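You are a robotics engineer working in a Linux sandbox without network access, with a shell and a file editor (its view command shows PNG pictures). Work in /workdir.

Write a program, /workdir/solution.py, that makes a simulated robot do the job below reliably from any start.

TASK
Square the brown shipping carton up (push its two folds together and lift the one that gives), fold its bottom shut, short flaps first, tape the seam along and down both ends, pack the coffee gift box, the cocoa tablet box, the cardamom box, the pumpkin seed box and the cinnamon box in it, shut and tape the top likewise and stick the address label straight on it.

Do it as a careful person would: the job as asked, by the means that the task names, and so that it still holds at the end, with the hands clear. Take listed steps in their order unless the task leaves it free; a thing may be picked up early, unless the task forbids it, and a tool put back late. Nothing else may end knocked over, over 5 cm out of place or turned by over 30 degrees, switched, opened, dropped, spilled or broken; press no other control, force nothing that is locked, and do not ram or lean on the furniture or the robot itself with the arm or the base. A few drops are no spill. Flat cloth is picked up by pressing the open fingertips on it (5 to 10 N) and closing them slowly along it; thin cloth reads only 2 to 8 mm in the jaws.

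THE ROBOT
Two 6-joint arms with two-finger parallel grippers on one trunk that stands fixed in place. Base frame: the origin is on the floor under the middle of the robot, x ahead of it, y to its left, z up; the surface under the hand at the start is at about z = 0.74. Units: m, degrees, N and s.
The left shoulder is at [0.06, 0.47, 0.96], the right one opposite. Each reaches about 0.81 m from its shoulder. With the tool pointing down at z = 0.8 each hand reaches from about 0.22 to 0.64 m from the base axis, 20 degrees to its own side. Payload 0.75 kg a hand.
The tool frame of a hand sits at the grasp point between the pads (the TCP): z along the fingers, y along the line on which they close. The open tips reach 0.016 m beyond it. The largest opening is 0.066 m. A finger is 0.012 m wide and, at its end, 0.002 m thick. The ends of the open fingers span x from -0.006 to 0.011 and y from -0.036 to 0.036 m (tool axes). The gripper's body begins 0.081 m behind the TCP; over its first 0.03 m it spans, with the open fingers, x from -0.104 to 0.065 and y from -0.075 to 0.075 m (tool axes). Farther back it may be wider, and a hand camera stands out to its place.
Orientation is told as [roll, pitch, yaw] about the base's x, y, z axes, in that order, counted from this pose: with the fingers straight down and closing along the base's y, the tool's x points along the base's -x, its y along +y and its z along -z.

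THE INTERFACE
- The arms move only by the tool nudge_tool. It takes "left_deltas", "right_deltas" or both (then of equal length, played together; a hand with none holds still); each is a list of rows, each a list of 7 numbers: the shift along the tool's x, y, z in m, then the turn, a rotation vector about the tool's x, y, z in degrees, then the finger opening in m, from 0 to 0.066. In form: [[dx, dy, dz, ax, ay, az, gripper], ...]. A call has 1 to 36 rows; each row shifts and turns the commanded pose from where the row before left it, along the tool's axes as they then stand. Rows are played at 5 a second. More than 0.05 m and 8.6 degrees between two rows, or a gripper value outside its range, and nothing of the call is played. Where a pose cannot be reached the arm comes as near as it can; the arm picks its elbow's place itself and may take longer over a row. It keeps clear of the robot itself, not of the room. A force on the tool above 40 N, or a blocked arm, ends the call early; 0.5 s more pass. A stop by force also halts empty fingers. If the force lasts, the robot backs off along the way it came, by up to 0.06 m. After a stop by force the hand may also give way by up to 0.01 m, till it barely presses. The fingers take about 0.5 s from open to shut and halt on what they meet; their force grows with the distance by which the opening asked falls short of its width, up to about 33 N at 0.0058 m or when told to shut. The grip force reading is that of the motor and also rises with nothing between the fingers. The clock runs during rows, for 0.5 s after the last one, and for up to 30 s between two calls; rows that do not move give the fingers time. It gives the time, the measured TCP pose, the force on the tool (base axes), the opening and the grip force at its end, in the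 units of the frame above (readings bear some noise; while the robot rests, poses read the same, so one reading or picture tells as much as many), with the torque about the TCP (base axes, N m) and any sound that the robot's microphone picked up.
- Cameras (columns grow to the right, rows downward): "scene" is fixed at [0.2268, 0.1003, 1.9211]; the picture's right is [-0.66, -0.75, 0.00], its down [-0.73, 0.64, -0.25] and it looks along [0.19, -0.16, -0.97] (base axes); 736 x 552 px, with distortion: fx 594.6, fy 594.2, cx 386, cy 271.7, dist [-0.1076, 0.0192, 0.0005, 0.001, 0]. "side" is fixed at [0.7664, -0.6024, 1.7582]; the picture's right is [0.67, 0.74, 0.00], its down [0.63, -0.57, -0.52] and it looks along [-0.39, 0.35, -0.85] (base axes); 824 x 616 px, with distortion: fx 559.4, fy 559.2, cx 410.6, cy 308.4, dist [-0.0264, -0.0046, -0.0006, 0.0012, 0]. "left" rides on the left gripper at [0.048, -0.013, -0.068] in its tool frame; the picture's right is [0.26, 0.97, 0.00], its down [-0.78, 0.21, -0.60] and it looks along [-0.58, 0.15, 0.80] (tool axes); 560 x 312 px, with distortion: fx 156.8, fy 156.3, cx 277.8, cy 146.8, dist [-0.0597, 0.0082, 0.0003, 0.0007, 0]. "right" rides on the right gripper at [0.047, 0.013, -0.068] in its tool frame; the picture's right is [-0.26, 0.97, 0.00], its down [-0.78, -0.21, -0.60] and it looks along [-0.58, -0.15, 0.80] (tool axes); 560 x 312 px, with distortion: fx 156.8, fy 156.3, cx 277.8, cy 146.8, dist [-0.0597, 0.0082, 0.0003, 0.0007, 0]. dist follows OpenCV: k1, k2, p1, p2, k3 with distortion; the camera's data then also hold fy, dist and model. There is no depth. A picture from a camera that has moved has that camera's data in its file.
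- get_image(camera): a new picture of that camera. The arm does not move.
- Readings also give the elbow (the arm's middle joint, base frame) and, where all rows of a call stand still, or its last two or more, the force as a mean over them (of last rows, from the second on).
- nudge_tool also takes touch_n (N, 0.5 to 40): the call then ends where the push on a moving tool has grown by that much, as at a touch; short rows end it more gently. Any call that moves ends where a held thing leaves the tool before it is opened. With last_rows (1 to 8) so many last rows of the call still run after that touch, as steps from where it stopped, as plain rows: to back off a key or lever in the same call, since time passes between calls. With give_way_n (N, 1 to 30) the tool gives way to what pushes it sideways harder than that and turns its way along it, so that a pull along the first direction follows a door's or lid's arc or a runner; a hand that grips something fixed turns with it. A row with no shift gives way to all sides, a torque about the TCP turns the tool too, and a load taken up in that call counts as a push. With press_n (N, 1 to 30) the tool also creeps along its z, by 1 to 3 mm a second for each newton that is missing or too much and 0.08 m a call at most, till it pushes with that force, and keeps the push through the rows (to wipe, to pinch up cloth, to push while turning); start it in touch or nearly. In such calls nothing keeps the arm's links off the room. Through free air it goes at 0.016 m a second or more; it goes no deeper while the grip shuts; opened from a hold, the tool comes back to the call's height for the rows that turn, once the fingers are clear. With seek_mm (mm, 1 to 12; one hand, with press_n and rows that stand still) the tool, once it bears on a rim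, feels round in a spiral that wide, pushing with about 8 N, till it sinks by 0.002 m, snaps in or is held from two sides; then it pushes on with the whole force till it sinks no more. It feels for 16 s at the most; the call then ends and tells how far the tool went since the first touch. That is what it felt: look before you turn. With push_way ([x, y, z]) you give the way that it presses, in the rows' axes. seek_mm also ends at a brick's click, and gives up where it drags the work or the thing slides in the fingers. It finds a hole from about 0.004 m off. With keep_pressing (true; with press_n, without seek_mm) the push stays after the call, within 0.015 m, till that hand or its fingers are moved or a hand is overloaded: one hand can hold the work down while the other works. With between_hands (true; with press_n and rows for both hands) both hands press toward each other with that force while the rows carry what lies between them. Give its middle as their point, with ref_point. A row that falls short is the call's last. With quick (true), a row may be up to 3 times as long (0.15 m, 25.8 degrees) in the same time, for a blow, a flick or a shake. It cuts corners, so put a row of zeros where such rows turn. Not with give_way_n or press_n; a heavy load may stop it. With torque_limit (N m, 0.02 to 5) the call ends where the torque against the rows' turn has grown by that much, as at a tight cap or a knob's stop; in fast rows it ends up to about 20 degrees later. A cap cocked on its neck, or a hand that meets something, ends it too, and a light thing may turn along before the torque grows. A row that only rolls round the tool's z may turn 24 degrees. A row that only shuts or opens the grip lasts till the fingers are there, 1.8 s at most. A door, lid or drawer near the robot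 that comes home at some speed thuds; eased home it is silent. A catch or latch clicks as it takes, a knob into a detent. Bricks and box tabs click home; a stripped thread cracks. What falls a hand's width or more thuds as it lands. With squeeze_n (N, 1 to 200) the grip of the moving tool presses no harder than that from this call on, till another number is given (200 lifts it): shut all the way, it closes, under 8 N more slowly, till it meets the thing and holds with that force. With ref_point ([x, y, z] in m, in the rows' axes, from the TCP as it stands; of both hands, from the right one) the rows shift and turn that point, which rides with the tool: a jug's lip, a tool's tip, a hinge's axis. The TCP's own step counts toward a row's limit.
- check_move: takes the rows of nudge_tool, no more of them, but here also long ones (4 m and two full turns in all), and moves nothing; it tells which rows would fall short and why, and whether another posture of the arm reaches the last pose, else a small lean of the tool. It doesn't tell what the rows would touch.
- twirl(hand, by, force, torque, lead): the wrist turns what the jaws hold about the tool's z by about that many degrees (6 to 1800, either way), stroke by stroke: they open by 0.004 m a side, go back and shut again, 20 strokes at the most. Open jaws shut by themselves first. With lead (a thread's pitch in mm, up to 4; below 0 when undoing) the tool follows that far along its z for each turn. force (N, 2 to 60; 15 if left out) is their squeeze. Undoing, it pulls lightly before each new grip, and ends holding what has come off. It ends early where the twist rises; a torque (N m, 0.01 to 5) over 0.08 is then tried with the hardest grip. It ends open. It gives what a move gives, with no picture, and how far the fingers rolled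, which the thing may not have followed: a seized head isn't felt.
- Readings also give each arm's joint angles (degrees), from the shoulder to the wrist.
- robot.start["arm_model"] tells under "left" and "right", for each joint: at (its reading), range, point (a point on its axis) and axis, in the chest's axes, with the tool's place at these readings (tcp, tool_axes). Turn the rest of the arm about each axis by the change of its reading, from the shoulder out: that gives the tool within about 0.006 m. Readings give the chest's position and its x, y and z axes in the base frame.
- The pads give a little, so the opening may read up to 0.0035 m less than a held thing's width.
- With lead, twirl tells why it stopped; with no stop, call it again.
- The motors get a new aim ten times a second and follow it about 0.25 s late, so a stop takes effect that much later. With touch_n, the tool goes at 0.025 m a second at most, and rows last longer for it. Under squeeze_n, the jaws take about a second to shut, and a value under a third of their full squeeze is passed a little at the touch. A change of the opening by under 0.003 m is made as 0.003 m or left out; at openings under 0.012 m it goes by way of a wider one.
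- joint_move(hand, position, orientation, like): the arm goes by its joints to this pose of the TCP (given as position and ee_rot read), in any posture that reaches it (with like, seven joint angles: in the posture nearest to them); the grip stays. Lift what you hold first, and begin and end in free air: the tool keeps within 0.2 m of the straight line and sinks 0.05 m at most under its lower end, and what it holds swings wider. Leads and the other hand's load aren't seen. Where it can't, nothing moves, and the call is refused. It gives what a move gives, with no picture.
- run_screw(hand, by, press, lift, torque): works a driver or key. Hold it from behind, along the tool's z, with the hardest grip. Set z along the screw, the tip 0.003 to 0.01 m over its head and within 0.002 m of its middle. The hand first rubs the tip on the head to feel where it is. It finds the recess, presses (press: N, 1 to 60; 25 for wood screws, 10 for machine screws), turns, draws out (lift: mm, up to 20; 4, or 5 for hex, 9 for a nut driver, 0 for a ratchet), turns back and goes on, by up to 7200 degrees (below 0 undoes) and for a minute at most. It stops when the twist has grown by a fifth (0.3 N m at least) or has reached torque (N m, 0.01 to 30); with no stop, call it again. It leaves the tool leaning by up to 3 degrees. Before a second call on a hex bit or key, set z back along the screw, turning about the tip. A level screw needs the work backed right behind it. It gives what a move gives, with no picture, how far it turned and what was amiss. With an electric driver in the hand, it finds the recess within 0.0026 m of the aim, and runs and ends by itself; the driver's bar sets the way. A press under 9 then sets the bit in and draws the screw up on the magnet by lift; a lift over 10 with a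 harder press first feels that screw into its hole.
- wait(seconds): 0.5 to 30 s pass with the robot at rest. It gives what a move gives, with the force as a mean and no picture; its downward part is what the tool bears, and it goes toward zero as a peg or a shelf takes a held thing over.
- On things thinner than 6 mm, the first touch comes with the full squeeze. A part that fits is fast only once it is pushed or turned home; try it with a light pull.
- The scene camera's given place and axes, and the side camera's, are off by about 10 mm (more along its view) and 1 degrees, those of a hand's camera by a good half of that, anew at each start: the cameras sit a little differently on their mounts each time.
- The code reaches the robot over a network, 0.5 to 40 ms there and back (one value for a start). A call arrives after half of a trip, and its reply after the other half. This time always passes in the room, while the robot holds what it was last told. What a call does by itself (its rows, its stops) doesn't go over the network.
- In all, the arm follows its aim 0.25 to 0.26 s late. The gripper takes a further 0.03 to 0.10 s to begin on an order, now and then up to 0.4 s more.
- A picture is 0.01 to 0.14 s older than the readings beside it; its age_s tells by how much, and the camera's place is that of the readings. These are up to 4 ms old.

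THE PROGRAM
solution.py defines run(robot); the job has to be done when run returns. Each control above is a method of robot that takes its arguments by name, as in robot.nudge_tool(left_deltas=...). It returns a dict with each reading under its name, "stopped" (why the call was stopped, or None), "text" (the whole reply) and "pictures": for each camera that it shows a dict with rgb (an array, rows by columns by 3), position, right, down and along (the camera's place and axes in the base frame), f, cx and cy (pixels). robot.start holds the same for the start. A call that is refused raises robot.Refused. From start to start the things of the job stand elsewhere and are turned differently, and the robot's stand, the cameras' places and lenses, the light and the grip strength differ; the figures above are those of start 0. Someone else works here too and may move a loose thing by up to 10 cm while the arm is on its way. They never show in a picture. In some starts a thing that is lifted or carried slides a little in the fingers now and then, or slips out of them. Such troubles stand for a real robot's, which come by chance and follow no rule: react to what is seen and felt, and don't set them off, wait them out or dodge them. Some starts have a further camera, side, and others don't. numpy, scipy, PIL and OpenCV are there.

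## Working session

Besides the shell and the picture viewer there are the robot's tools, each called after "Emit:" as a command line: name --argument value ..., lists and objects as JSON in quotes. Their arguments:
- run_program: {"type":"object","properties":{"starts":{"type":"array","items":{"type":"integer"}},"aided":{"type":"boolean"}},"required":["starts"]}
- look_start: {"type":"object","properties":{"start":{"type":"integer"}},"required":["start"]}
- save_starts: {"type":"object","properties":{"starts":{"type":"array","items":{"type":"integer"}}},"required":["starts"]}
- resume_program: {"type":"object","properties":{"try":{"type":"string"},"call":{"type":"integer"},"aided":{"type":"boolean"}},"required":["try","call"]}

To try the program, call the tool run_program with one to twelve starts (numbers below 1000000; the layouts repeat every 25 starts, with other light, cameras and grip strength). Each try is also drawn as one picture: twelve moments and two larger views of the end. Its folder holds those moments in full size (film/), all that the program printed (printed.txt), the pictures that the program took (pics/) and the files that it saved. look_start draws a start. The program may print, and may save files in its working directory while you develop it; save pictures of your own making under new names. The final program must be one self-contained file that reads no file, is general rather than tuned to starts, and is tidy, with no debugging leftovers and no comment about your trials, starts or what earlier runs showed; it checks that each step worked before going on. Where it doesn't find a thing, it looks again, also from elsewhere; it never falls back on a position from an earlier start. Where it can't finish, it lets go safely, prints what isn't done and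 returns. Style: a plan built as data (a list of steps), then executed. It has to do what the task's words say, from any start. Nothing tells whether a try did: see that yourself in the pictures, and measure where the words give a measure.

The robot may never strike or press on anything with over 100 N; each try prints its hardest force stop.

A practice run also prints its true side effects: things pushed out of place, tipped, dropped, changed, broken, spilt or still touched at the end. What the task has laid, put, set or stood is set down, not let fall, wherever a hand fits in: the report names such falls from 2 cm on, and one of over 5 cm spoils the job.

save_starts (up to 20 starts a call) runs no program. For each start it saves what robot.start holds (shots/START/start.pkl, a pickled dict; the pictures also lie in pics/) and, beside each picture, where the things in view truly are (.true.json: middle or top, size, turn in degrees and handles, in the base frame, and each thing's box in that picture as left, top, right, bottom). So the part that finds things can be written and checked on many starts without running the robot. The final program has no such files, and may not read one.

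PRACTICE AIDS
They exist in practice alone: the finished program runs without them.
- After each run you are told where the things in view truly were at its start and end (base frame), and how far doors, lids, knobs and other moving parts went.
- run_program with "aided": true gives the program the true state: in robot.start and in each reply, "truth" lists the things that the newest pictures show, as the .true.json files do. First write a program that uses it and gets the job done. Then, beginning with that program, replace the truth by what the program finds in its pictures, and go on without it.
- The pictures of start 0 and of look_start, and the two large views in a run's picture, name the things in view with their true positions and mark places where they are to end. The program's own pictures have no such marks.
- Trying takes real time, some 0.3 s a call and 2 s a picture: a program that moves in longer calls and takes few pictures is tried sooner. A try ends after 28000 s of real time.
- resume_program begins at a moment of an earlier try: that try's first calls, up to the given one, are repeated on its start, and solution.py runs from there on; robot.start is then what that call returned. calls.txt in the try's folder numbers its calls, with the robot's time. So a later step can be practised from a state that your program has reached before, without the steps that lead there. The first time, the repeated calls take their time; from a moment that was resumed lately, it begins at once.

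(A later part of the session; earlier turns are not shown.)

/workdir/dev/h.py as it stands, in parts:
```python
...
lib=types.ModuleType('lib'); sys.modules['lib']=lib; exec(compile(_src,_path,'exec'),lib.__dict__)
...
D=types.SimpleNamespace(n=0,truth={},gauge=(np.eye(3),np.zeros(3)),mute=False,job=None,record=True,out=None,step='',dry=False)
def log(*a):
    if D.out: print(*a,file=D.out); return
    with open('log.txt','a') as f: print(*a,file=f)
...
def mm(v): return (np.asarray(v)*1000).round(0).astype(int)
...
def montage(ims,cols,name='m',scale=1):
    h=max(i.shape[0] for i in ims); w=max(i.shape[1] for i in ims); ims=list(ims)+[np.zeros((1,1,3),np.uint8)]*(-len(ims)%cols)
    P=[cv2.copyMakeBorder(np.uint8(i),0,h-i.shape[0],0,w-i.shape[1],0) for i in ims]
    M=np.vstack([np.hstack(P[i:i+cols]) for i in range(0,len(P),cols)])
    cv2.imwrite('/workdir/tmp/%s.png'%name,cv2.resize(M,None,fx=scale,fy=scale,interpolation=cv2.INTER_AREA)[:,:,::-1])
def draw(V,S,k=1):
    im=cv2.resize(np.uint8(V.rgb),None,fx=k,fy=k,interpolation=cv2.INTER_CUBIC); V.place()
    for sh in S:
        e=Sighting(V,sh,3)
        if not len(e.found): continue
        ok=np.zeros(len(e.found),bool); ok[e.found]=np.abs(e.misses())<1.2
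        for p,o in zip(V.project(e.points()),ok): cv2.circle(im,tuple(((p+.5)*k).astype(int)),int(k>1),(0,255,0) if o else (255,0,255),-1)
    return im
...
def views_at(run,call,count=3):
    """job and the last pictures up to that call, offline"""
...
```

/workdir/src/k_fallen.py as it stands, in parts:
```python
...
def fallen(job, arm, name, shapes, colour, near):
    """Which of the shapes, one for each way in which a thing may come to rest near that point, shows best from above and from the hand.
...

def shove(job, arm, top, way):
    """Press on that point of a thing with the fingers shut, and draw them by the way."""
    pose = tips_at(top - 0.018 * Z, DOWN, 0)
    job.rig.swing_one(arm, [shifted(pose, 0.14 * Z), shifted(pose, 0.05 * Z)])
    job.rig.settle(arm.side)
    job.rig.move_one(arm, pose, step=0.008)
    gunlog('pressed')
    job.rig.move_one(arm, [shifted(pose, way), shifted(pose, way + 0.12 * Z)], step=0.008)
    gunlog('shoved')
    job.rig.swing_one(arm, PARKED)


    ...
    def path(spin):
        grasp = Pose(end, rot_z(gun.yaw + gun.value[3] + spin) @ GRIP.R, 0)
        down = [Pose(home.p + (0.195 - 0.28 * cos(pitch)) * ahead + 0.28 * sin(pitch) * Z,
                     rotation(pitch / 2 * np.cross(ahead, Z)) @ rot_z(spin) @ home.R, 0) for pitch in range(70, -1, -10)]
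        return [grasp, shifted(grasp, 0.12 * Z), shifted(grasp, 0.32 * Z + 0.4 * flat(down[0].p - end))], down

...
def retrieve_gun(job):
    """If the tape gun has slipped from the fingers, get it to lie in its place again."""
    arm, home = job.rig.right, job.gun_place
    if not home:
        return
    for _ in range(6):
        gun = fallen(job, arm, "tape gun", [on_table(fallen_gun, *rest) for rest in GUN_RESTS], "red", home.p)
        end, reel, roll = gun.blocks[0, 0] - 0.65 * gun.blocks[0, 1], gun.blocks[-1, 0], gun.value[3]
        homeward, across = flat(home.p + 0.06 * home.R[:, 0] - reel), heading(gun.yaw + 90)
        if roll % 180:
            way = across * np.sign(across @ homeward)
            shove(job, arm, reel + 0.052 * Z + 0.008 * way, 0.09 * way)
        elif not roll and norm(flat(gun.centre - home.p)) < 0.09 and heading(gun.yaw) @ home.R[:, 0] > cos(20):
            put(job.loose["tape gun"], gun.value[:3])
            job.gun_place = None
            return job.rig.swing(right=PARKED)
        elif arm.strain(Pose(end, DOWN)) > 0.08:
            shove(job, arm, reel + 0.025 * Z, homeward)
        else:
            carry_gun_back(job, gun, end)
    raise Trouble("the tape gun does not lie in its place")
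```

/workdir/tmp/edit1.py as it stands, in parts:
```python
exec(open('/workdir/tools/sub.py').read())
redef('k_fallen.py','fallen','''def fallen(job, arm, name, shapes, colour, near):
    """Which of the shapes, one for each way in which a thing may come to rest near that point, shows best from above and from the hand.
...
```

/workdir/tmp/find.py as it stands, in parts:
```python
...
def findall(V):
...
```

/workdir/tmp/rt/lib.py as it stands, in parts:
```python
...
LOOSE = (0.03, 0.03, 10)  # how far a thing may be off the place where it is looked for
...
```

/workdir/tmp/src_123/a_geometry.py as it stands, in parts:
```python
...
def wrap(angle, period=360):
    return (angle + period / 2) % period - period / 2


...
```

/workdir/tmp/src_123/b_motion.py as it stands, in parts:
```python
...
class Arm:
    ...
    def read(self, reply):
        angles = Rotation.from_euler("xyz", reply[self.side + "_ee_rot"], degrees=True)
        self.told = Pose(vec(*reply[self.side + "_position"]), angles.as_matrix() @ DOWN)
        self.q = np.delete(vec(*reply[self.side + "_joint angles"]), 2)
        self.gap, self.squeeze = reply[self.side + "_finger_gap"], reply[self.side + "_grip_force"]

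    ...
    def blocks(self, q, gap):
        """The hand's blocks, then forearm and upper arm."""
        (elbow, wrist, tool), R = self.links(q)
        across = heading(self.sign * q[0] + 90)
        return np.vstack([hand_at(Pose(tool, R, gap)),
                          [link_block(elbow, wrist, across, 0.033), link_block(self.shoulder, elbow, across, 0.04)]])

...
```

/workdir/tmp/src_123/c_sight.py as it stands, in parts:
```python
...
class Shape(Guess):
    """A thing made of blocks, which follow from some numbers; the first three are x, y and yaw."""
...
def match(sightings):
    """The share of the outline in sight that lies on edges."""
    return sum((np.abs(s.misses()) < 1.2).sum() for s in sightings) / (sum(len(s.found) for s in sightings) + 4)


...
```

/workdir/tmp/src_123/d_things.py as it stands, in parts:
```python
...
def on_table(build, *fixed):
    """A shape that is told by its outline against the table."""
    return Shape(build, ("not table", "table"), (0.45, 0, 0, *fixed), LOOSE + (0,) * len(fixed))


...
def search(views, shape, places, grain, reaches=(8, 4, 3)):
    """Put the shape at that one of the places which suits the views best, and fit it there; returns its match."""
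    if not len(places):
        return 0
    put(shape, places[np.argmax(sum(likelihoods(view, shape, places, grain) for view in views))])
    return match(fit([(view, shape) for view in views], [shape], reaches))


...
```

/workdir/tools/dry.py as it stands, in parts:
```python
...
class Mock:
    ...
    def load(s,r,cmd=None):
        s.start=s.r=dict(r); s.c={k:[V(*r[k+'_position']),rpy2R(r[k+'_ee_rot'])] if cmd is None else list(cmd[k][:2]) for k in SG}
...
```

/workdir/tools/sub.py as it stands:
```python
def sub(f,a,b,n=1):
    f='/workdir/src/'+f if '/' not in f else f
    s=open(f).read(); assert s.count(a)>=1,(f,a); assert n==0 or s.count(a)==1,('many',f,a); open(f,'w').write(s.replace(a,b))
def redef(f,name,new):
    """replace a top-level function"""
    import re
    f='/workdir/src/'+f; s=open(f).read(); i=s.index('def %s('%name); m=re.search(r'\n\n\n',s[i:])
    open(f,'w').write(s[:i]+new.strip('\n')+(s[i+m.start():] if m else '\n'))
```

```bash
cd /workdir; for s in 0 1 2 3; do echo == $s; grep -E "fallen|gun |TROUBLE|STOP" runs/124_start$s/log.txt | sed -e 's/handle in hand.*gap/gap/' -e 's/  */ /g' | cut -c1-170; done
```

```text
== 0
 gun dropped 55 h [ 805 -404 769] yaw 138 pitch 0 tilt 0 gap 0.0297 lag [-1 0 -2] q5 -142
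 fallen 57 [0.53 0.26 0.18 0.2 0.29] [ 801 -398] 129 [0. 0. 0.029] | true h [ 805 -404 769] yaw 138 pitch 0 tilt 0
 fallen 59 [0.39 0.22 0.2 0.16 0.15] [ 801 -400] 129 [0. 0. 0.029] | true h [ 805 -404 769] yaw 138 pitch 0 tilt 0
 gun pressed 63 h [ 808 -404 769] yaw 137 pitch 0 tilt 0 gap 0.0 lag [ 6 0 18] q5 12
 gun shoved 65 h [ 637 -537 768] yaw 130 pitch 1 tilt 1 gap 0.0 lag [ 1 0 -4] q5 -0
 fallen 67 [0.53 0.22 0.28 0.16 0.39] [ 633 -531] 121 [0. 0. 0.029] | true h [ 637 -537 768] yaw 130 pitch 1 tilt 1
 fallen 69 [0.4 0.17 0.1 0.13 0.3 ] [ 634 -533] 121 [0. 0. 0.029] | true h [ 637 -537 768] yaw 130 pitch 1 tilt 1
 gun shut 72 h [ 639 -536 769] yaw 131 pitch 1 tilt 1 gap 0.0227 lag [1 0 0] q5 -132
 gun up 73 h [ 607 -510 1032] yaw 108 pitch -70 tilt 72 gap 0.0217 lag [ 2 1 -17] q5 -129
 gun across 74 h [ 551 -469 1049] yaw 13 pitch -65 tilt 67 gap 0.0217 lag [ 2 1 -9] q5 17
 gun down 76 h [ 384 -437 764] yaw -1 pitch 5 tilt 5 gap 0.0217 lag [-2 2 -1] q5 18
 fallen 80 [0.35 0.23 0.2 0.24 0.16] [ 383 -433] 350 [0. 0. 0.029] | true h [ 381 -437 769] yaw -1 pitch 0 tilt 0
 fallen 82 [0.35 0.24 0.16 0.2 0.15] [ 381 -437] 349 [0. 0. 0.029] | true h [ 381 -437 769] yaw -1 pitch 0 tilt 0
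 gun dropped 103 h [ 696 -407 769] yaw 124 pitch 0 tilt 0 gap 0.0297 lag [ 2 -1 1] q5 -0
 fallen 105 [0.55 0.2 0.11 0.17 0.19] [ 693 -403] 115 [0. 0. 0.029] | true h [ 696 -407 769] yaw 124 pitch 0 tilt 0
 fallen 107 [0.52 0.15 0.05 0.19 0.19] [ 692 -404] 115 [0. 0. 0.029] | true h [ 696 -407 769] yaw 124 pitch 0 tilt 0
 gun pressed 111 h [ 699 -407 769] yaw 123 pitch 0 tilt 0 gap 0.0 lag [ 4 0 15] q5 15
 gun shoved 113 h [ 591 -555 770] yaw 125 pitch 0 tilt 2 gap 0.0 lag [ 0 -1 -4] q5 -1
 fallen 115 [0.5 0.16 0.17 0.2 0.39] [ 588 -551] 116 [0. 0. 0.029] | true h [ 591 -555 770] yaw 125 pitch 0 tilt 2
 fallen 117 [0.41 0.11 0.15 0.15 0.22] [ 587 -552] 116 [0. 0. 0.029] | true h [ 591 -555 770] yaw 125 pitch 0 tilt 2
 gun shut 122 h [ 594 -555 768] yaw 124 pitch 1 tilt 1 gap 0.0217 lag [1 0 6] q5 -130
 gun up 123 h [ 576 -526 1038] yaw 117 pitch -69 tilt 69 gap 0.0217 lag [ 1 0 -10] q5 -126
 gun across 124 h [ 542 -467 1047] yaw 12 pitch -63 tilt 65 gap 0.0217 lag [ -1 0 -11] q5 16
 gun down 126 h [ 377 -438 763] yaw -1 pitch 6 tilt 6 gap 0.0217 lag [-5 0 3] q5 18
 fallen 130 [0.33 0.22 0.19 0.25 0.24] [ 375 -434] 350 [0. 0. 0.029] | true h [ 375 -438 769] yaw -1 pitch 0 tilt 0
 fallen 132 [0.35 0.24 0.26 0.22 0.22] [ 375 -438] 350 [0. 0. 0.029] | true h [ 375 -438 769] yaw -1 pitch 0 tilt 0
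== 1
 gun dropped 51 h [ 665 -481 761] yaw 168 pitch 4 tilt 176 gap 0.0298 lag [ 0 1 -2] q5 -118
 fallen 53 [0.17 0.39 0.22 0.3 0.17] [ 663 -475] 178 [180. -2. 0.023] | true h [ 665 -481 761] yaw 168 pitch 4 tilt 176
 fallen 55 [0.19 0.36 0.19 0.21 0.13] [ 664 -476] 178 [180. -2. 0.023] | true h [ 665 -481 761] yaw 168 pitch 4 tilt 176
 gun pressed 58 h [ 672 -480 762] yaw 168 pitch 4 tilt 175 gap 0.0 lag [ 8 4 23] q5 3
 gun shoved 59 h [ 697 -473 761] yaw 167 pitch 4 tilt 176 gap 0.0 lag [-1 1 -7] q5 5
 fallen 61 [0.21 0.35 0.23 0.29 0.18] [ 695 -468] 177 [180. -2. 0.023] | true h [ 697 -473 761] yaw 167 pitch 4 tilt 176
 fallen 63 [0.16 0.3 0.11 0.16 0.11] [ 694 -470] 177 [180. -2. 0.023] | true h [ 697 -473 761] yaw 167 pitch 4 tilt 176
 gun pressed 66 h [ 706 -472 768] yaw 168 pitch 1 tilt 180 gap 0.0 lag [ 7 0 22] q5 3
 gun shoved 67 h [ 707 -472 761] yaw 168 pitch 4 tilt 176 gap 0.0 lag [-1 0 -8] q5 5
 fallen 69 [0.29 0.42 0.22 0.31 0.21] [ 722 -468] 177 [180. -2. 0.023] | true h [ 707 -472 761] yaw 168 pitch 4 tilt 176
 fallen 71 [0.16 0.28 0.15 0.12 0.13] [ 707 -471] 177 [180. -2. 0.023] | true h [ 707 -472 761] yaw 168 pitch 4 tilt 176
 gun pressed 73 h [ 714 -472 761] yaw 168 pitch 4 tilt 176 gap 0.0 lag [ 7 1 23] q5 3
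 gun shoved 74 h [ 703 -464 761] yaw 169 pitch 4 tilt 176 gap 0.0 lag [-2 0 -9] q5 5
 fallen 76 [0.24 0.4 0.27 0.28 0.22] [ 715 -460] 178 [180. -2. 0.023] | true h [ 703 -464 761] yaw 169 pitch 4 tilt 176
 fallen 78 [0.17 0.3 0.12 0.14 0.14] [ 702 -463] 178 [180. -2. 0.023] | true h [ 703 -464 761] yaw 169 pitch 4 tilt 176
 gun pressed 82 h [ 707 -464 761] yaw 169 pitch 4 tilt 176 gap 0.0 lag [ 5 0 23] q5 4
 gun shoved 83 h [ 701 -460 761] yaw 170 pitch 4 tilt 176 gap 0.0 lag [-1 -1 -1] q5 5
 fallen 85 [0.2 0.4 0.25 0.29 0.22] [ 715 -456] 179 [180. -2. 0.023] | true h [ 701 -460 761] yaw 170 pitch 4 tilt 176
 fallen 87 [0.16 0.3 0.2 0.16 0.14] [ 701 -460] 178 [180. -2. 0.023] | true h [ 701 -460 761] yaw 170 pitch 4 tilt 176
 gun pressed 91 h [ 707 -460 761] yaw 169 pitch 4 tilt 176 gap 0.0 lag [ 7 3 23] q5 4
 gun shoved 92 h [ 703 -459 768] yaw 170 pitch 1 tilt 179 gap 0.0 lag [-1 1 -6] q5 4
 fallen 94 [0.26 0.43 0.25 0.32 0.21] [ 698 -456] 178 [180. -2. 0.023] | true h [ 703 -459 768] yaw 170 pitch 1 tilt 179
 fallen 96 [0.13 0.34 0.17 0.19 0.13] [ 700 -459] 178 [180. -2. 0.023] | true h [ 703 -459 768] yaw 170 pitch 1 tilt 179
 gun pressed 100 h [ 707 -458 761] yaw 170 pitch 4 tilt 176 gap 0.0 lag [ 7 2 23] q5 4
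 gun shoved 101 h [ 705 -455 761] yaw 171 pitch 4 tilt 176 gap 0.0 lag [-2 3 -7] q5 5
TROUBLE 102 retrieve_gun the tape gun does not lie in its place
PRINT Trouble: the tape gun does not lie in its place
 fallen 104 [0.25 0.41 0.24 0.31 0.22] [ 715 -450] 180 [180. -2. 0.023] | true h [ 705 -455 761] yaw 171 pitch 4 tilt 176
 fallen 106 [0.18 0.29 0.1 0.17 0.1 ] [ 704 -453] 181 [180. -2. 0.023] | true h [ 705 -455 761] yaw 171 pitch 4 tilt 176
 gun pressed 110 h [ 710 -455 761] yaw 171 pitch 4 tilt 176 gap 0.0 lag [ 7 1 23] q5 4
 gun shoved 111 h [ 704 -454 761] yaw 172 pitch 4 tilt 176 gap 0.0 lag [-2 0 -3] q5 5
 fallen 113 [0.25 0.43 0.26 0.3 0.18] [ 715 -449] 181 [180. -2. 0.023] | true h [ 704 -454 761] yaw 172 pitch 4 tilt 176
 fallen 115 [0.17 0.3 0.19 0.2 0.11] [ 702 -451] 181 [180. -2. 0.023] | true h [ 704 -454 761] yaw 172 pitch 4 tilt 176
 gun pressed 119 h [ 711 -453 761] yaw 172 pitch 4 tilt 176 gap 0.0 lag [ 8 2 23] q5 4
 gun shoved 120 h [ 708 -452 761] yaw 173 pitch 4 tilt 176 gap 0.0 lag [-1 0 -8] q5 5
 fallen 122 [0.28 0.41 0.24 0.32 0.24] [ 704 -448] 182 [180. -2. 0.023] | true h [ 708 -452 761] yaw 173 pitch 4 tilt 176
 fallen 124 [0.18 0.3 0.18 0.2 0.1 ] [ 705 -451] 182 [180. -2. 0.023] | true h [ 708 -452 761] yaw 173 pitch 4 tilt 176
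 gun pressed 127 h [ 714 -452 761] yaw 172 pitch 4 tilt 176 gap 0.0 lag [ 6 2 23] q5 4
 gun shoved 128 h [ 707 -449 761] yaw 173 pitch 4 tilt 176 gap 0.0 lag [-1 1 -6] q5 5
 fallen 130 [0.19 0.38 0.24 0.29 0.25] [ 703 -444] 183 [180. -2. 0.023] | true h [ 707 -449 761] yaw 173 pitch 4 tilt 176
 fallen 132 [0.17 0.29 0.17 0.25 0.18] [ 704 -446] 183 [180. -2. 0.023] | true h [ 707 -449 761] yaw 173 pitch 4 tilt 176
 gun pressed 136 h [ 713 -448 761] yaw 174 pitch 4 tilt 176 gap 0.0 lag [ 8 2 23] q5 4
 gun shoved 137 h [ 707 -448 761] yaw 175 pitch 4 tilt 176 gap 0.0 lag [ 0 0 -3] q5 4
 fallen 139 [0.2 0.38 0.24 0.3 0.31] [ 702 -444] 184 [180. -2. 0.023] | true h [ 707 -448 761] yaw 175 pitch 4 tilt 176
 fallen 141 [0.21 0.35 0.18 0.23 0.13] [ 703 -449] 183 [180. -2. 0.023] | true h [ 707 -448 761] yaw 175 pitch 4 tilt 176
 gun pressed 145 h [ 714 -448 761] yaw 174 pitch 4 tilt 176 gap 0.0 lag [ 6 4 24] q5 4
 gun shoved 146 h [ 708 -447 761] yaw 175 pitch 4 tilt 176 gap 0.0 lag [-3 1 -7] q5 5
 fallen 148 [0.19 0.39 0.21 0.24 0.27] [ 703 -442] 184 [180. -2. 0.023] | true h [ 708 -447 761] yaw 175 pitch 4 tilt 176
 fallen 150 [0.17 0.32 0.19 0.24 0.16] [ 704 -446] 183 [180. -2. 0.023] | true h [ 708 -447 761] yaw 175 pitch 4 tilt 176
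 gun pressed 153 h [ 715 -446 761] yaw 175 pitch 4 tilt 176 gap 0.0 lag [ 8 3 23] q5 4
 gun shoved 154 h [ 710 -445 761] yaw 175 pitch 4 tilt 176 gap 0.0 lag [-1 0 -7] q5 5
TROUBLE 155 retrieve_gun the tape gun does not lie in its place
PRINT Trouble: the tape gun does not lie in its place
== 2
 gun dropped 48 h [ 526 -581 761] yaw 102 pitch 4 tilt 176 gap 0.0297 lag [ 0 1 -1] q5 -0
 fallen 50 [0.23 0.22 0.1 0.53 0.61] [ 478 -461] 296 [270. 49. 0.168] | true h [ 526 -581 761] yaw 102 pitch 4 tilt 176
 fallen 52 [0.19 0.26 0.18 0.38 0.55] [ 478 -459] 296 [270. 49. 0.168] | true h [ 526 -581 761] yaw 102 pitch 4 tilt 176
 gun pressed 56 h [ 526 -581 761] yaw 102 pitch 4 tilt 176 gap 0.0 lag [0 1 2] q5 -9
 gun shoved 57 h [ 526 -581 761] yaw 102 pitch 4 tilt 176 gap 0.0 lag [-1 1 -6] q5 -4
 fallen 59 [0.23 0.22 0.1 0.54 0.61] [ 479 -461] 296 [270. 49. 0.168] | true h [ 526 -581 761] yaw 102 pitch 4 tilt 176
 fallen 61 [0.21 0.28 0.16 0.38 0.55] [ 478 -460] 296 [270. 49. 0.168] | true h [ 526 -581 761] yaw 102 pitch 4 tilt 176
 gun pressed 64 h [ 526 -581 761] yaw 102 pitch 4 tilt 176 gap 0.0 lag [0 0 0] q5 -10
 gun shoved 65 h [ 526 -581 761] yaw 102 pitch 4 tilt 176 gap 0.0 lag [ 0 -1 -10] q5 -5
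 fallen 67 [0.23 0.21 0.09 0.54 0.61] [ 478 -461] 296 [270. 49. 0.168] | true h [ 526 -581 761] yaw 102 pitch 4 tilt 176
 fallen 69 [0.21 0.26 0.18 0.38 0.54] [ 478 -459] 296 [270. 49. 0.168] | true h [ 526 -581 761] yaw 102 pitch 4 tilt 176
 gun pressed 71 h [ 526 -581 761] yaw 102 pitch 4 tilt 176 gap 0.0 lag [0 0 1] q5 -9
 gun shoved 72 h [ 526 -581 761] yaw 102 pitch 4 tilt 176 gap 0.0 lag [ 1 0 -8] q5 -5
 fallen 74 [0.23 0.22 0.1 0.52 0.61] [ 478 -461] 296 [270. 49. 0.168] | true h [ 526 -581 761] yaw 102 pitch 4 tilt 176
 fallen 76 [0.18 0.26 0.19 0.36 0.44] [ 465 -439] 297 [270. 49. 0.168] | true h [ 526 -581 761] yaw 102 pitch 4 tilt 176
 gun pressed 80 h [ 526 -581 761] yaw 102 pitch 4 tilt 176 gap 0.0 lag [0 0 3] q5 -7
 gun shoved 81 h [ 526 -581 761] yaw 102 pitch 4 tilt 176 gap 0.0 lag [ 0 0 -6] q5 -2
 fallen 83 [0.23 0.22 0.09 0.55 0.6 ] [ 478 -461] 296 [270. 49. 0.168] | true h [ 526 -581 761] yaw 102 pitch 4 tilt 176
 fallen 85 [0.22 0.26 0.09 0.38 0.55] [ 478 -459] 296 [270. 49. 0.168] | true h [ 526 -581 761] yaw 102 pitch 4 tilt 176
 gun pressed 89 h [ 526 -581 761] yaw 102 pitch 4 tilt 176 gap 0.0 lag [0 1 1] q5 -9
 gun shoved 90 h [ 526 -581 761] yaw 102 pitch 4 tilt 176 gap 0.0 lag [ 1 0 -8] q5 -4
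 fallen 92 [0.23 0.22 0.09 0.56 0.6 ] [ 479 -461] 296 [270. 49. 0.168] | true h [ 526 -581 761] yaw 102 pitch 4 tilt 176
 fallen 94 [0.21 0.25 0.19 0.39 0.55] [ 478 -460] 296 [270. 49. 0.168] | true h [ 526 -581 761] yaw 102 pitch 4 tilt 176
 gun pressed 98 h [ 526 -581 761] yaw 102 pitch 4 tilt 176 gap 0.0 lag [1 0 4] q5 -10
 gun shoved 99 h [ 526 -581 761] yaw 102 pitch 4 tilt 176 gap 0.0 lag [ 2 0 -7] q5 -5
TROUBLE 100 retrieve_gun the tape gun does not lie in its place
PRINT Trouble: the tape gun does not lie in its place
 fallen 102 [0.23 0.22 0.09 0.54 0.61] [ 478 -461] 296 [270. 49. 0.168] | true h [ 526 -581 761] yaw 102 pitch 4 tilt 176
 fallen 104 [0.21 0.26 0.21 0.37 0.55] [ 478 -459] 296 [270. 49. 0.168] | true h [ 526 -581 761] yaw 102 pitch 4 tilt 176
 gun pressed 107 h [ 526 -581 761] yaw 102 pitch 4 tilt 176 gap 0.0 lag [-1 0 0] q5 -10
 gun shoved 108 h [ 526 -581 761] yaw 102 pitch 4 tilt 176 gap 0.0 lag [ 1 2 -10] q5 -5
 fallen 110 [0.23 0.22 0.1 0.54 0.6 ] [ 478 -461] 296 [270. 49. 0.168] | true h [ 526 -581 761] yaw 102 pitch 4 tilt 176
 fallen 112 [0.23 0.26 0.18 0.38 0.54] [ 478 -459] 296 [270. 49. 0.168] | true h [ 526 -581 761] yaw 102 pitch 4 tilt 176
 gun pressed 114 h [ 526 -581 761] yaw 102 pitch 4 tilt 176 gap 0.0 lag [-1 1 0] q5 -10
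 gun shoved 115 h [ 526 -581 761] yaw 102 pitch 4 tilt 176 gap 0.0 lag [ 1 2 -9] q5 -5
 fallen 117 [0.23 0.22 0.09 0.55 0.61] [ 478 -461] 296 [270. 49. 0.168] | true h [ 526 -581 761] yaw 102 pitch 4 tilt 176
 fallen 119 [0.18 0.26 0.18 0.38 0.55] [ 478 -460] 296 [270. 49. 0.168] | true h [ 526 -581 761] yaw 102 pitch 4 tilt 176
 gun pressed 121 h [ 526 -581 761] yaw 102 pitch 4 tilt 176 gap 0.0 lag [0 1 1] q5 -10
 gun shoved 122 h [ 526 -581 761] yaw 102 pitch 4 tilt 176 gap 0.0 lag [ 2 1 -9] q5 -5
 fallen 124 [0.23 0.22 0.09 0.54 0.61] [ 479 -461] 296 [270. 49. 0.168] | true h [ 526 -581 761] yaw 102 pitch 4 tilt 176
 fallen 126 [0.22 0.27 0.18 0.37 0.55] [ 478 -460] 296 [270. 49. 0.168] | true h [ 526 -581 761] yaw 102 pitch 4 tilt 176
 gun pressed 128 h [ 526 -581 761] yaw 102 pitch 4 tilt 176 gap 0.0 lag [1 1 1] q5 -10
 gun shoved 129 h [ 526 -581 761] yaw 102 pitch 4 tilt 176 gap 0.0 lag [ 3 1 -9] q5 -5
 fallen 131 [0.23 0.22 0.1 0.53 0.61] [ 479 -461] 296 [270. 49. 0.168] | true h [ 526 -581 761] yaw 102 pitch 4 tilt 176
 fallen 133 [0.22 0.26 0.18 0.38 0.54] [ 478 -459] 296 [270. 49. 0.168] | true h [ 526 -581 761] yaw 102 pitch 4 tilt 176
 gun pressed 135 h [ 526 -581 761] yaw 102 pitch 4 tilt 176 gap 0.0 lag [1 1 1] q5 -10
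 gun shoved 136 h [ 526 -581 761] yaw 102 pitch 4 tilt 176 gap 0.0 lag [ 3 2 -9] q5 -5
 fallen 138 [0.23 0.22 0.1 0.54 0.61] [ 478 -461] 296 [270. 49. 0.168] | true h [ 526 -581 761] yaw 102 pitch 4 tilt 176
 fallen 140 [0.18 0.27 0.13 0.39 0.54] [ 478 -459] 296 [270. 49. 0.168] | true h [ 526 -581 761] yaw 102 pitch 4 tilt 176
 gun pressed 143 h [ 526 -581 761] yaw 102 pitch 4 tilt 176 gap 0.0 lag [-1 0 -1] q5 -10
 gun shoved 144 h [ 526 -581 761] yaw 102 pitch 4 tilt 176 gap 0.0 lag [ 3 0 -9] q5 -5
TROUBLE 145 retrieve_gun the tape gun does not lie in its place
PRINT Trouble: the tape gun does not lie in its place
== 3
 gun dropped 54 h [ 816 -468 772] yaw 166 pitch 10 tilt 90 gap 0.0296 lag [ 1 -1 0] q5 -140
 fallen 56 [0.08 0.35 0.26 0.66 0.26] [ 809 -465] 167 [270. -20. 0.031] | true h [ 816 -468 772] yaw 166 pitch 10 tilt 90
 fallen 58 [0.13 0.29 0.18 0.52 0.22] [ 808 -467] 167 [270. -20. 0.031] | true h [ 816 -468 772] yaw 166 pitch 10 tilt 90
 gun pressed 62 h [ 821 -468 772] yaw 166 pitch 10 tilt 90 gap 0.0 lag [ 4 0 16] q5 3
 gun shoved 63 h [ 838 -406 769] yaw 170 pitch 0 tilt 0 gap 0.0 lag [ 3 -2 -11] q5 10
 fallen 65 [0.57 0.3 0.27 0.34 0.34] [ 828 -402] 160 [0. 0. 0.029] | true h [ 838 -406 769] yaw 170 pitch 0 tilt 0
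 fallen 67 [0.57 0.27 0.19 0.23 0.1 ] [ 831 -406] 161 [0. 0. 0.029] | true h [ 838 -406 769] yaw 170 pitch 0 tilt 0
 gun pressed 71 h [ 838 -406 769] yaw 170 pitch 0 tilt 0 gap 0.0 lag [ 3 3 18] q5 7
 gun shoved 73 h [ 638 -418 769] yaw 169 pitch 0 tilt 0 gap 0.0 lag [-1 1 3] q5 9
 fallen 75 [0.46 0.18 0.26 0.31 0.31] [ 635 -416] 157 [0. 0. 0.029] | true h [ 638 -418 769] yaw 169 pitch 0 tilt 0
 fallen 77 [0.36 0.23 0.24 0.22 0.18] [ 640 -420] 158 [0. 0. 0.029] | true h [ 638 -418 769] yaw 169 pitch 0 tilt 0
 gun shut 82 h [ 638 -420 769] yaw 168 pitch 0 tilt 1 gap 0.0224 lag [1 0 3] q5 -155
 gun up 83 h [ 610 -405 1030] yaw 159 pitch -71 tilt 71 gap 0.0218 lag [ -1 2 -12] q5 -154
 gun across 84 h [ 558 -394 1038] yaw 20 pitch -65 tilt 66 gap 0.0218 lag [ -4 1 -13] q5 16
 gun down 86 h [ 393 -390 764] yaw 7 pitch 5 tilt 5 gap 0.0218 lag [-6 -1 1] q5 17
 fallen 90 [0.58 0.18 0.22 0.26 0.14] [ 392 -387] -1 [0. 0. 0.029] | true h [ 391 -390 769] yaw 7 pitch 0 tilt 0
 fallen 92 [0.39 0.27 0.23 0.24 0.2 ] [ 392 -391] -2 [0. 0. 0.029] | true h [ 391 -390 769] yaw 7 pitch 0 tilt 0
STOP 103 stopped in row 6 (right hand): the held thing left the tool; the commanded pose is now the
TROUBLE 108 drop_gun the tape gun has slipped from the fingers
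PRINT Trouble: the tape gun has slipped from the fingers
```

```bash
cd /workdir && cat > tools/gunbrief.py <<'EOF'
import sys,re,glob
for d in sorted(glob.glob('/workdir/runs/%s_*'%sys.argv[1])):
    if len(sys.argv)>2 and d.split('start')[1] not in sys.argv[2:]: continue
    print('==',d[-12:]); k=0; n=0
    for l in open(d+'/log.txt'):
        l=re.sub(r'\s+',' ',l).replace('[ ','[').strip()
        if l.startswith('fallen'):
            k+=1
            if k%2 and 'TROUBLE' not in l: continue
            n+=1
            if n>7: continue
            m=re.match(r'fallen (\d+) \[(.*?)\] (\[.*?\]) (\S+) \[(\S+).*true (.*)',l); print('  ',m[1],m[2].replace('0.','.'),m[3],m[4],'roll',m[5],'|',m[6])
        elif re.match('gun (shut|down|pressed)',l) and n<=7: print('     ',l.split()[1],re.search('gap.*lag.*?\]',l)[0])
        elif l.startswith('gun dropped'): n=0; k=0; print('  drop',l.split()[2])
        elif re.match('TROUBLE|STOP|CRASH',l): print('  ',l[:110]); k=0
EOF
python tools/gunbrief.py 124 4 5 6 7; python - <<'EOF'
import cv2,numpy as np
a=[cv2.imread('/workdir/runs/124_start%d/fit%03d.jpg'%(s,n)) for s,n in ((1,55),(2,52),(3,58))]
b=cv2.imread('/workdir/runs/124_start2/fit050.jpg')[200:512,0:560]
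cv2.imwrite('/workdir/tmp/m.png',np.vstack([np.hstack(a[:2]),np.hstack([a[2],cv2.imread('/workdir/runs/124_start2/fit050.jpg')[100:412,176:736]])]))
EOF
```

```text
== s/124_start4
  drop 52
   56 .19 .25 .14 .32 .13 [550 -432] 145 roll 270. | h [552 -433 782] yaw 144 pitch 7 tilt 90
      pressed gap 0.0 lag [7 6 19]
   64 .32 .27 .25 .21 .28 [589 -379] 146 roll 0. | h [588 -375 769] yaw 156 pitch 0 tilt 0
      shut gap 0.0217 lag [0 0 0]
      down gap 0.0217 lag [0 1 1]
   79 .4 .22 .29 .25 .14 [371 -264] 349 roll 0. | h [370 -266 769] yaw -2 pitch 0 tilt 0
  drop 103
   107 .09 .12 .14 .59 .13 [619 -366] 175 roll 270. | h [613 -366 772] yaw 175 pitch 10 tilt 90
      pressed gap 0.0 lag [3 2 17]
   116 .5 .14 .26 .2 .26 [618 -315] 167 roll 0. | h [623 -314 769] yaw 176 pitch 0 tilt 0
      shut gap 0.0226 lag [2 0 0]
      down gap 0.0217 lag [0 1 2]
   130 .39 .24 .29 .22 .16 [376 -265] 348 roll 0. | h [375 -266 769] yaw -2 pitch 0 tilt 0
== s/124_start5
  drop 52
   56 .09 .09 .18 .19 .29 [562 -349] 303 roll 270. | h [650 -501 772] yaw 118 pitch 10 tilt 90
      pressed gap 0.0 lag [-2 -1 11]
   65 .09 .08 .14 .33 .22 [648 -494] 120 roll 270. | h [653 -500 772] yaw 121 pitch 10 tilt 90
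      pressed gap 0.0 lag [2 0 17]
   74 .35 .11 .12 .17 .27 [677 -479] 105 roll 0. | h [676 -483 792] yaw 113 pitch -8 tilt 10
      shut gap 0.0172 lag [-1 2 -1]
   STOP 83 stopped in row 23 (right hand): the held thing left the tool; the commanded pose is now th
      down gap 0.0 lag [3 1 7]
   TROUBLE 89 retrieve_gun the tape gun is not to be found
   TROUBLE 91 retrieve_gun the tape gun is not to be found
== s/124_start6
  drop 54
   58 .54 .11 .21 .2 .28 [816 -410] 136 roll 0. | h [815 -406 769] yaw 146 pitch 0 tilt 0
      pressed gap 0.0 lag [6 3 22]
   67 .52 .15 .15 .15 .11 [651 -407] 127 roll 0. | h [657 -411 769] yaw 136 pitch 0 tilt 0
      shut gap 0.023 lag [3 0 2]
      down gap 0.0218 lag [4 2 2]
   83 .43 .25 .14 .17 .18 [453 -316] -2 roll 0. | h [452 -317 769] yaw 7 pitch 0 tilt 0
  drop 106
   110 .32 .14 .18 .23 .12 [594 -579] 32 roll 0. | h [590 -574 790] yaw 38 pitch -7 tilt 9
      shut gap 0.0182 lag [1 -1 2]
   STOP 118 stopped in row 18 (right hand): the held thing left the tool; the commanded pose is now th
      down gap 0.0 lag [8 4 10]
   128 .18 .41 .21 .18 .21 [643 -200] 264 roll 180. | h [647 -199 761] yaw -106 pitch 4 tilt 176
      pressed gap 0.0 lag [9 3 25]
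   137 .13 .44 .14 .2 .18 [620 -196] 262 roll 180. | h [624 -195 761] yaw -108 pitch 4 tilt 176
      shut gap 0.0224 lag [1 2 3]
      down gap 0.0218 lag [-2 -1 4]
   153 .4 .27 .19 .11 .2  [462 -318] -1 roll 0. | h [460 -319 769] yaw 8 pitch 0 tilt 0
== s/124_start7
  drop 53
   57 .23 .19 .24 .47 .38 [628 -518] 110 roll 270. | h [633 -525 772] yaw 111 pitch 10 tilt 90
      pressed gap 0.0 lag [1 1 15]
   65 .36 .42 .1 .12 .26 [587 -535] 121 roll 180. | h [587 -537 761] yaw 111 pitch 4 tilt 176
      shut gap 0.0218 lag [-1 -4 2]
   STOP 73 stopped in row 30 (right hand): the force on the tool passed its limit at 42 N (the readin
      down gap 0.0458 lag [0 0 0]
   80 .1 .11 .1 .17 .36 [495 -464] 254 roll 270. | h [494 -466 908] yaw -103 pitch -59 tilt 90
      pressed gap 0.0 lag [5 -2 12]
   89 .18 .28 .18 .29 .23 [671 -467] 188 roll 270. | h [655 -480 768] yaw -165 pitch 5 tilt 162
      pressed gap 0.0 lag [0 -1 -1]
   98 .14 .22 .19 .25 .21 [671 -468] 188 roll 270. | h [655 -480 768] yaw -165 pitch 5 tilt 162
      pressed gap 0.0 lag [-2 1 -1]
   107 .18 .28 .2 .3 .19 [670 -468] 188 roll 270. | h [655 -480 768] yaw -165 pitch 5 tilt 162
      pressed gap 0.0 lag [0 2 2]
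   TROUBLE 113 retrieve_gun the tape gun does not lie in its place
   117 .15 .27 .19 .27 .2  [661 -478] 205 roll 180. | h [655 -480 768] yaw -165 pitch 5 tilt 162
      shut gap 0.0232 lag [1 0 2]
      down gap 0.0218 lag [-2 2 -2]
  drop 158
   162 .5 .16 .13 .16 .15 [736 -524] 114 roll 0. | h [741 -529 769] yaw 123 pitch 0 tilt 0
      pressed gap 0.0 lag [5 -2 17]
   171 .55 .19 .13 .13 .45 [662 -557] 119 roll 0. | h [667 -560 769] yaw 128 pitch 0 tilt 0
      shut gap 0.0232 lag [-2 -1 1]
      down gap 0.0217 lag [-4 0 0]
   186 .35 .17 .12 .28 .17 [448 -441] 349 roll 0. | h [447 -439 769] yaw -2 pitch 0 tilt 0/workdir/tools/gunbrief.py:13: SyntaxWarning: invalid escape sequence '\]'
  elif re.match('gun (shut|down|pressed)',l) and n<=7: print('     ',l.split()[1],re.search('gap.*lag.*?\]',l)[0])
```

View /workdir/tmp/m.png

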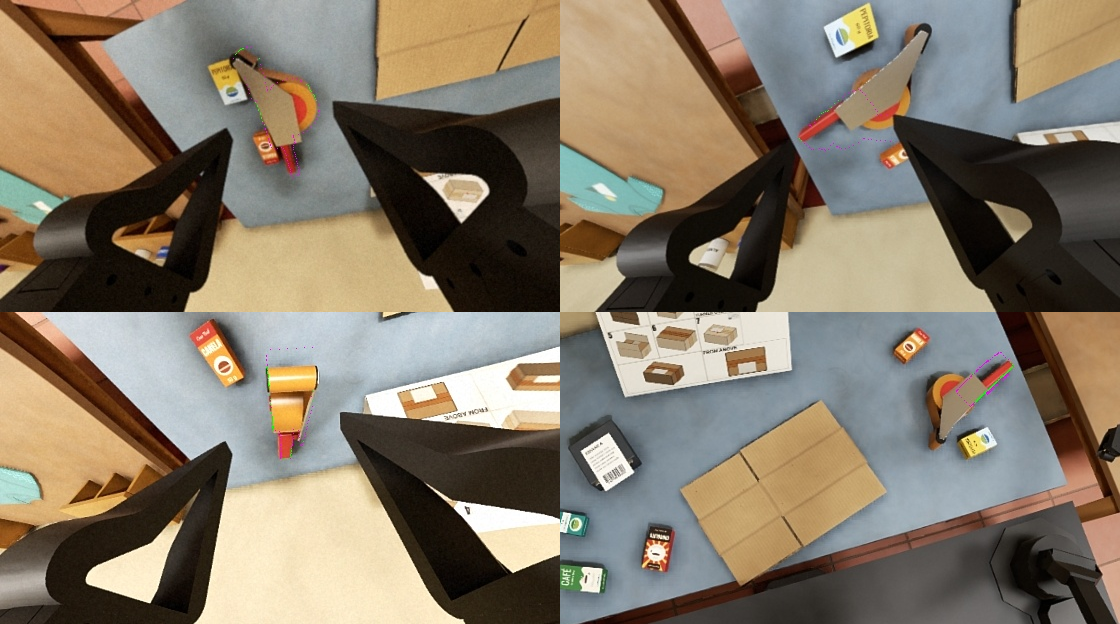

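```bash
cd /workdir && sed -i 's/re.search(.gap.\*lag.\*?\\\].,l)/re.search(r"gap.*lag.*?]",l)/' tools/gunbrief.py; grep -E "gun (shut|up|across|down)" runs/124_start7/log.txt runs/124_start6/log.txt runs/124_start5/log.txt| sed -e 's/  */ /g' -e 's/runs.124_//' | cut -c1-150 | head -32
```

```text
start7/log.txt: gun shut 70 h [ 586 -537 761] yaw 110 pitch 4 tilt 176 handle in hand [42 0 3] gap 0.0218 lag [-1 -4 2] q5 47
start7/log.txt: gun up 71 h [ 595 -510 1025] yaw 75 pitch -57 tilt 112 handle in hand [26 2 37] gap 0.0217 lag [ 1 -4 -16] q5 51
start7/log.txt: gun across 72 h [ 590 -469 1043] yaw 83 pitch -80 tilt 90 handle in hand [22 3 38] gap 0.0217 lag [ 1 -2 -13] q5 16
start7/log.txt: gun down 73 h [ 462 -461 910] yaw -86 pitch -58 tilt 82 handle in hand [ 1 -20 29] gap 0.0458 lag [0 0 0] q5 19
start7/log.txt: gun shut 122 h [ 655 -479 768] yaw -164 pitch 5 tilt 163 handle in hand [-39 3 -18] gap 0.0232 lag [1 0 2] q5 154
start7/log.txt: gun up 123 h [ 635 -476 1012] yaw -157 pitch -66 tilt 114 handle in hand [-34 -3 37] gap 0.0217 lag [ 0 0 -19] q5 154
start7/log.txt: gun across 125 h [ 616 -472 1032] yaw 8 pitch -63 tilt 65 handle in hand [-2 -2 58] gap 0.0217 lag [ 1 1 -18] q5 -164
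start7/log.txt: gun down 127 h [ 458 -439 763] yaw -2 pitch 6 tilt 6 handle in hand [57 -1 2] gap 0.0218 lag [-2 2 -2] q5 -163
start7/log.txt: gun shut 176 h [ 662 -563 771] yaw 131 pitch 2 tilt 8 handle in hand [-30 -4 -8] gap 0.0232 lag [-2 -1 1] q5 -133
start7/log.txt: gun up 177 h [ 647 -522 1034] yaw 103 pitch -62 tilt 66 handle in hand [-27 -4 28] gap 0.0217 lag [ 1 -1 -22] q5 -129
start7/log.txt: gun across 178 h [ 626 -477 1043] yaw 7 pitch -60 tilt 61 handle in hand [ 1 3 43] gap 0.0217 lag [ 3 -1 -20] q5 15
start7/log.txt: gun down 180 h [ 449 -439 766] yaw -3 pitch 3 tilt 4 handle in hand [-33 1 1] gap 0.0217 lag [-4 0 0] q5 17
start6/log.txt: gun shut 72 h [ 658 -410 771] yaw 138 pitch 0 tilt 3 handle in hand [33 4 -5] gap 0.023 lag [3 0 2] q5 55
start6/log.txt: gun up 73 h [ 643 -369 1037] yaw 92 pitch -70 tilt 76 handle in hand [27 4 34] gap 0.0218 lag [ 3 0 -15] q5 59
start6/log.txt: gun across 75 h [ 632 -323 1053] yaw 22 pitch -67 tilt 69 handle in hand [ 9 -2 46] gap 0.0218 lag [ 4 2 -14] q5 -157
start6/log.txt: gun down 77 h [ 452 -317 769] yaw 7 pitch 0 tilt 0 handle in hand [36 0 -1] gap 0.0218 lag [4 2 2] q5 -155
start6/log.txt: gun shut 115 h [ 594 -579 789] yaw 42 pitch -7 tilt 8 handle in hand [ 41 -1 -18] gap 0.0182 lag [ 1 -1 2] q5 132
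start6/log.txt: gun up 116 h [ 607 -472 1065] yaw 24 pitch -77 tilt 77 handle in hand [34 3 21] gap 0.0182 lag [ 1 1 -10] q5 145
start6/log.txt: gun across 119 h [ 647 -199 761] yaw -106 pitch 4 tilt 176 handle in hand [-172 -125 308] gap 0.0 lag [-1 0 11] q5 -158
start6/log.txt: gun down 121 h [ 647 -199 761] yaw -106 pitch 4 tilt 176 handle in hand [ 218 -121 22] gap 0.0 lag [ 8 4 10] q5 -155
start6/log.txt: gun shut 142 h [ 616 -193 766] yaw -112 pitch 5 tilt 167 handle in hand [-35 1 -11] gap 0.0224 lag [1 2 3] q5 127
start6/log.txt: gun up 143 h [ 630 -240 1016] yaw -65 pitch -68 tilt 105 handle in hand [-24 3 44] gap 0.0218 lag [ 1 0 -20] q5 122
start6/log.txt: gun across 145 h [ 628 -321 1033] yaw 20 pitch -64 tilt 66 handle in hand [-5 -3 56] gap 0.0218 lag [ 1 0 -17] q5 -158
start6/log.txt: gun down 147 h [ 464 -319 763] yaw 9 pitch 6 tilt 6 handle in hand [50 -1 8] gap 0.0218 lag [-2 -1 4] q5 -155
start5/log.txt: gun shut 79 h [ 669 -485 792] yaw 114 pitch -7 tilt 13 handle in hand [ 30 3 -29] gap 0.0172 lag [-1 2 -1] q5 72
start5/log.txt: gun up 80 h [ 633 -372 1055] yaw 5 pitch -76 tilt 91 handle in hand [34 0 8] gap 0.0119 lag [ 1 2 -22] q5 82
start5/log.txt: gun across 82 h [ 614 -235 1083] yaw 14 pitch -69 tilt 69 handle in hand [29 3 14] gap 0.0099 lag [ 2 3 -21] q5 -155
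start5/log.txt: gun down 84 h [ 383 -107 775] yaw -25 pitch -2 tilt 176 handle in hand [ -2 -147 -1] gap 0.0 lag [3 1 7] q5 -152
```

```bash
cd /workdir && cat > tmp/ev_fall2.py <<'EOF'
exec(open('/workdir/dev/h.py').read())
C='/workdir/tmp/fall_cases.pkl'
if not os.path.exists(C) or 'new' in sys.argv:
    cases=[]
    for d in sorted(sum((glob.glob('/workdir/runs/%s_*'%r) for r in ('124','125')),[])):
        run=os.path.basename(d); L=[l for l in open(d+'/log.txt') if l.startswith('  fallen')]; last=None
        for a,b in zip(L,L[1:]):
            na,nb=int(a.split()[1]),int(b.split()[1])
            if nb-na>3 or 'unseen' in b or a.split('true')[1]!=b.split('true')[1]: continue
            t=np.array(re.findall(r'-?\d+',b.split('true')[1]),float)
            if last is not None and np.abs(t-last)[:4].max()<25: continue
            last=t; job,V=views_at(run,nb,2)
            if V[0].arm: continue
            for v in V: v.shades={'clear':v.shades['clear']}
            cases.append((run,nb,t,pickle.dumps((job,V))))
    pickle.dump(cases,open(C,'wb'))
cases=pickle.load(open(C,'rb')); D.record=False; D.out=open('/dev/null','w'); ims=[]; bad=0
for run,n,t,blob in cases:
    job,V=pickle.loads(blob); it=iter(V); job.eyes.look=lambda c='scene':next(it); job.rig.swing_one=lambda *a:None; got=[]
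    lib.fallenlog=lambda job,name,views,shapes,merits:got.append(np.round(merits,2))
    t0=time.time()
    try: g=fallen_gun_of(job)
    except Trouble as e: print(run,n,e); continue
    err=mm(g.blocks[0,0])-t[:3]; cls=abs(wrap(g.value[3])); ok=np.abs(err).max()<12 and abs(cls-t[5])<30; bad+=not ok
    if not ok or 'all' in sys.argv or t[5] not in (0,1,2,90,176): print(run[4:],n,'OK ' if ok else 'BAD',got[-1],'err',err,'roll %.0f pitch %.0f'%tuple(g.value[3:5]),'true',t[2:].astype(int),'%.0fs'%(time.time()-t0))
    if not ok: ims+=[draw(V[1],[g])]
print(len(cases),'cases',bad,'bad')
if ims: montage(ims[:6],2)
EOF
cat > tmp/edit2.py <<'EOF'
exec(open('/workdir/tools/sub.py').read())
sub('k_fallen.py','def shove(','''def fallen_gun_of(job):
    shapes = [Shape(fallen_gun, ("not table", "table"), (0.45, 0, 0, *rest), LOOSE + (5, 4, 0.01)) for rest in GUN_RESTS]
    return fallen(job, job.rig.right, "tape gun", shapes, "red", job.gun_place.p)


def shove(''')
sub('k_fallen.py','''fallen(job, arm, "tape gun", [on_table(fallen_gun, *rest) for rest in GUN_RESTS], "red", home.p)''','fallen_gun_of(job)')
EOF
python tmp/edit2.py; time python tmp/ev_fall2.py
```

```text
start2 52 BAD [0.21 0.33 0.2  0.29 0.36] err [-26.  94. 158.] roll 265 pitch 58 true [761 102   4 176] 4s
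start4 56 BAD [0.18 0.29 0.16 0.34 0.12] err [-17.  -6. -22.] roll 266 pitch -24 true [782 144   7  90] 4s
start5 56 BAD [0.07 0.1  0.18 0.19 0.22] err [-91. 164. 131.] roll 269 pitch 50 true [772 118  10  90] 4s
start5 74 OK  [0.59 0.11 0.16 0.11 0.26] err [-2.  3. -3.] roll -8 pitch 5 true [792 113  -8  10] 4sTraceback (most recent call last):
  File "/workdir/tmp/ev_fall2.py", line 22, in <module>
    try: g=fallen_gun_of(job)
           ~~~~~~~~~~~~~^^^^^
  File "/workdir/tmp/lib_22809.py", line 1983, in fallen_gun_of
    return fallen(job, job.rig.right, "tape gun", shapes, "red", job.gun_place.p)
  File "/workdir/tmp/lib_22809.py", line 1975, in fallen
    views.append(job.eyes.look(arm.side))
                 ~~~~~~~~~~~~~^^^^^^^^^^
  File "/workdir/tmp/ev_fall2.py", line 19, in <lambda>
    job,V=pickle.loads(blob); it=iter(V); job.eyes.look=lambda c='scene':next(it); job.rig.swing_one=lambda *a:None; got=[]
                                                                         ~~~~^^^^
StopIteration

real	1m45.455s
user	1m29.856s
sys	0m17.412s
```

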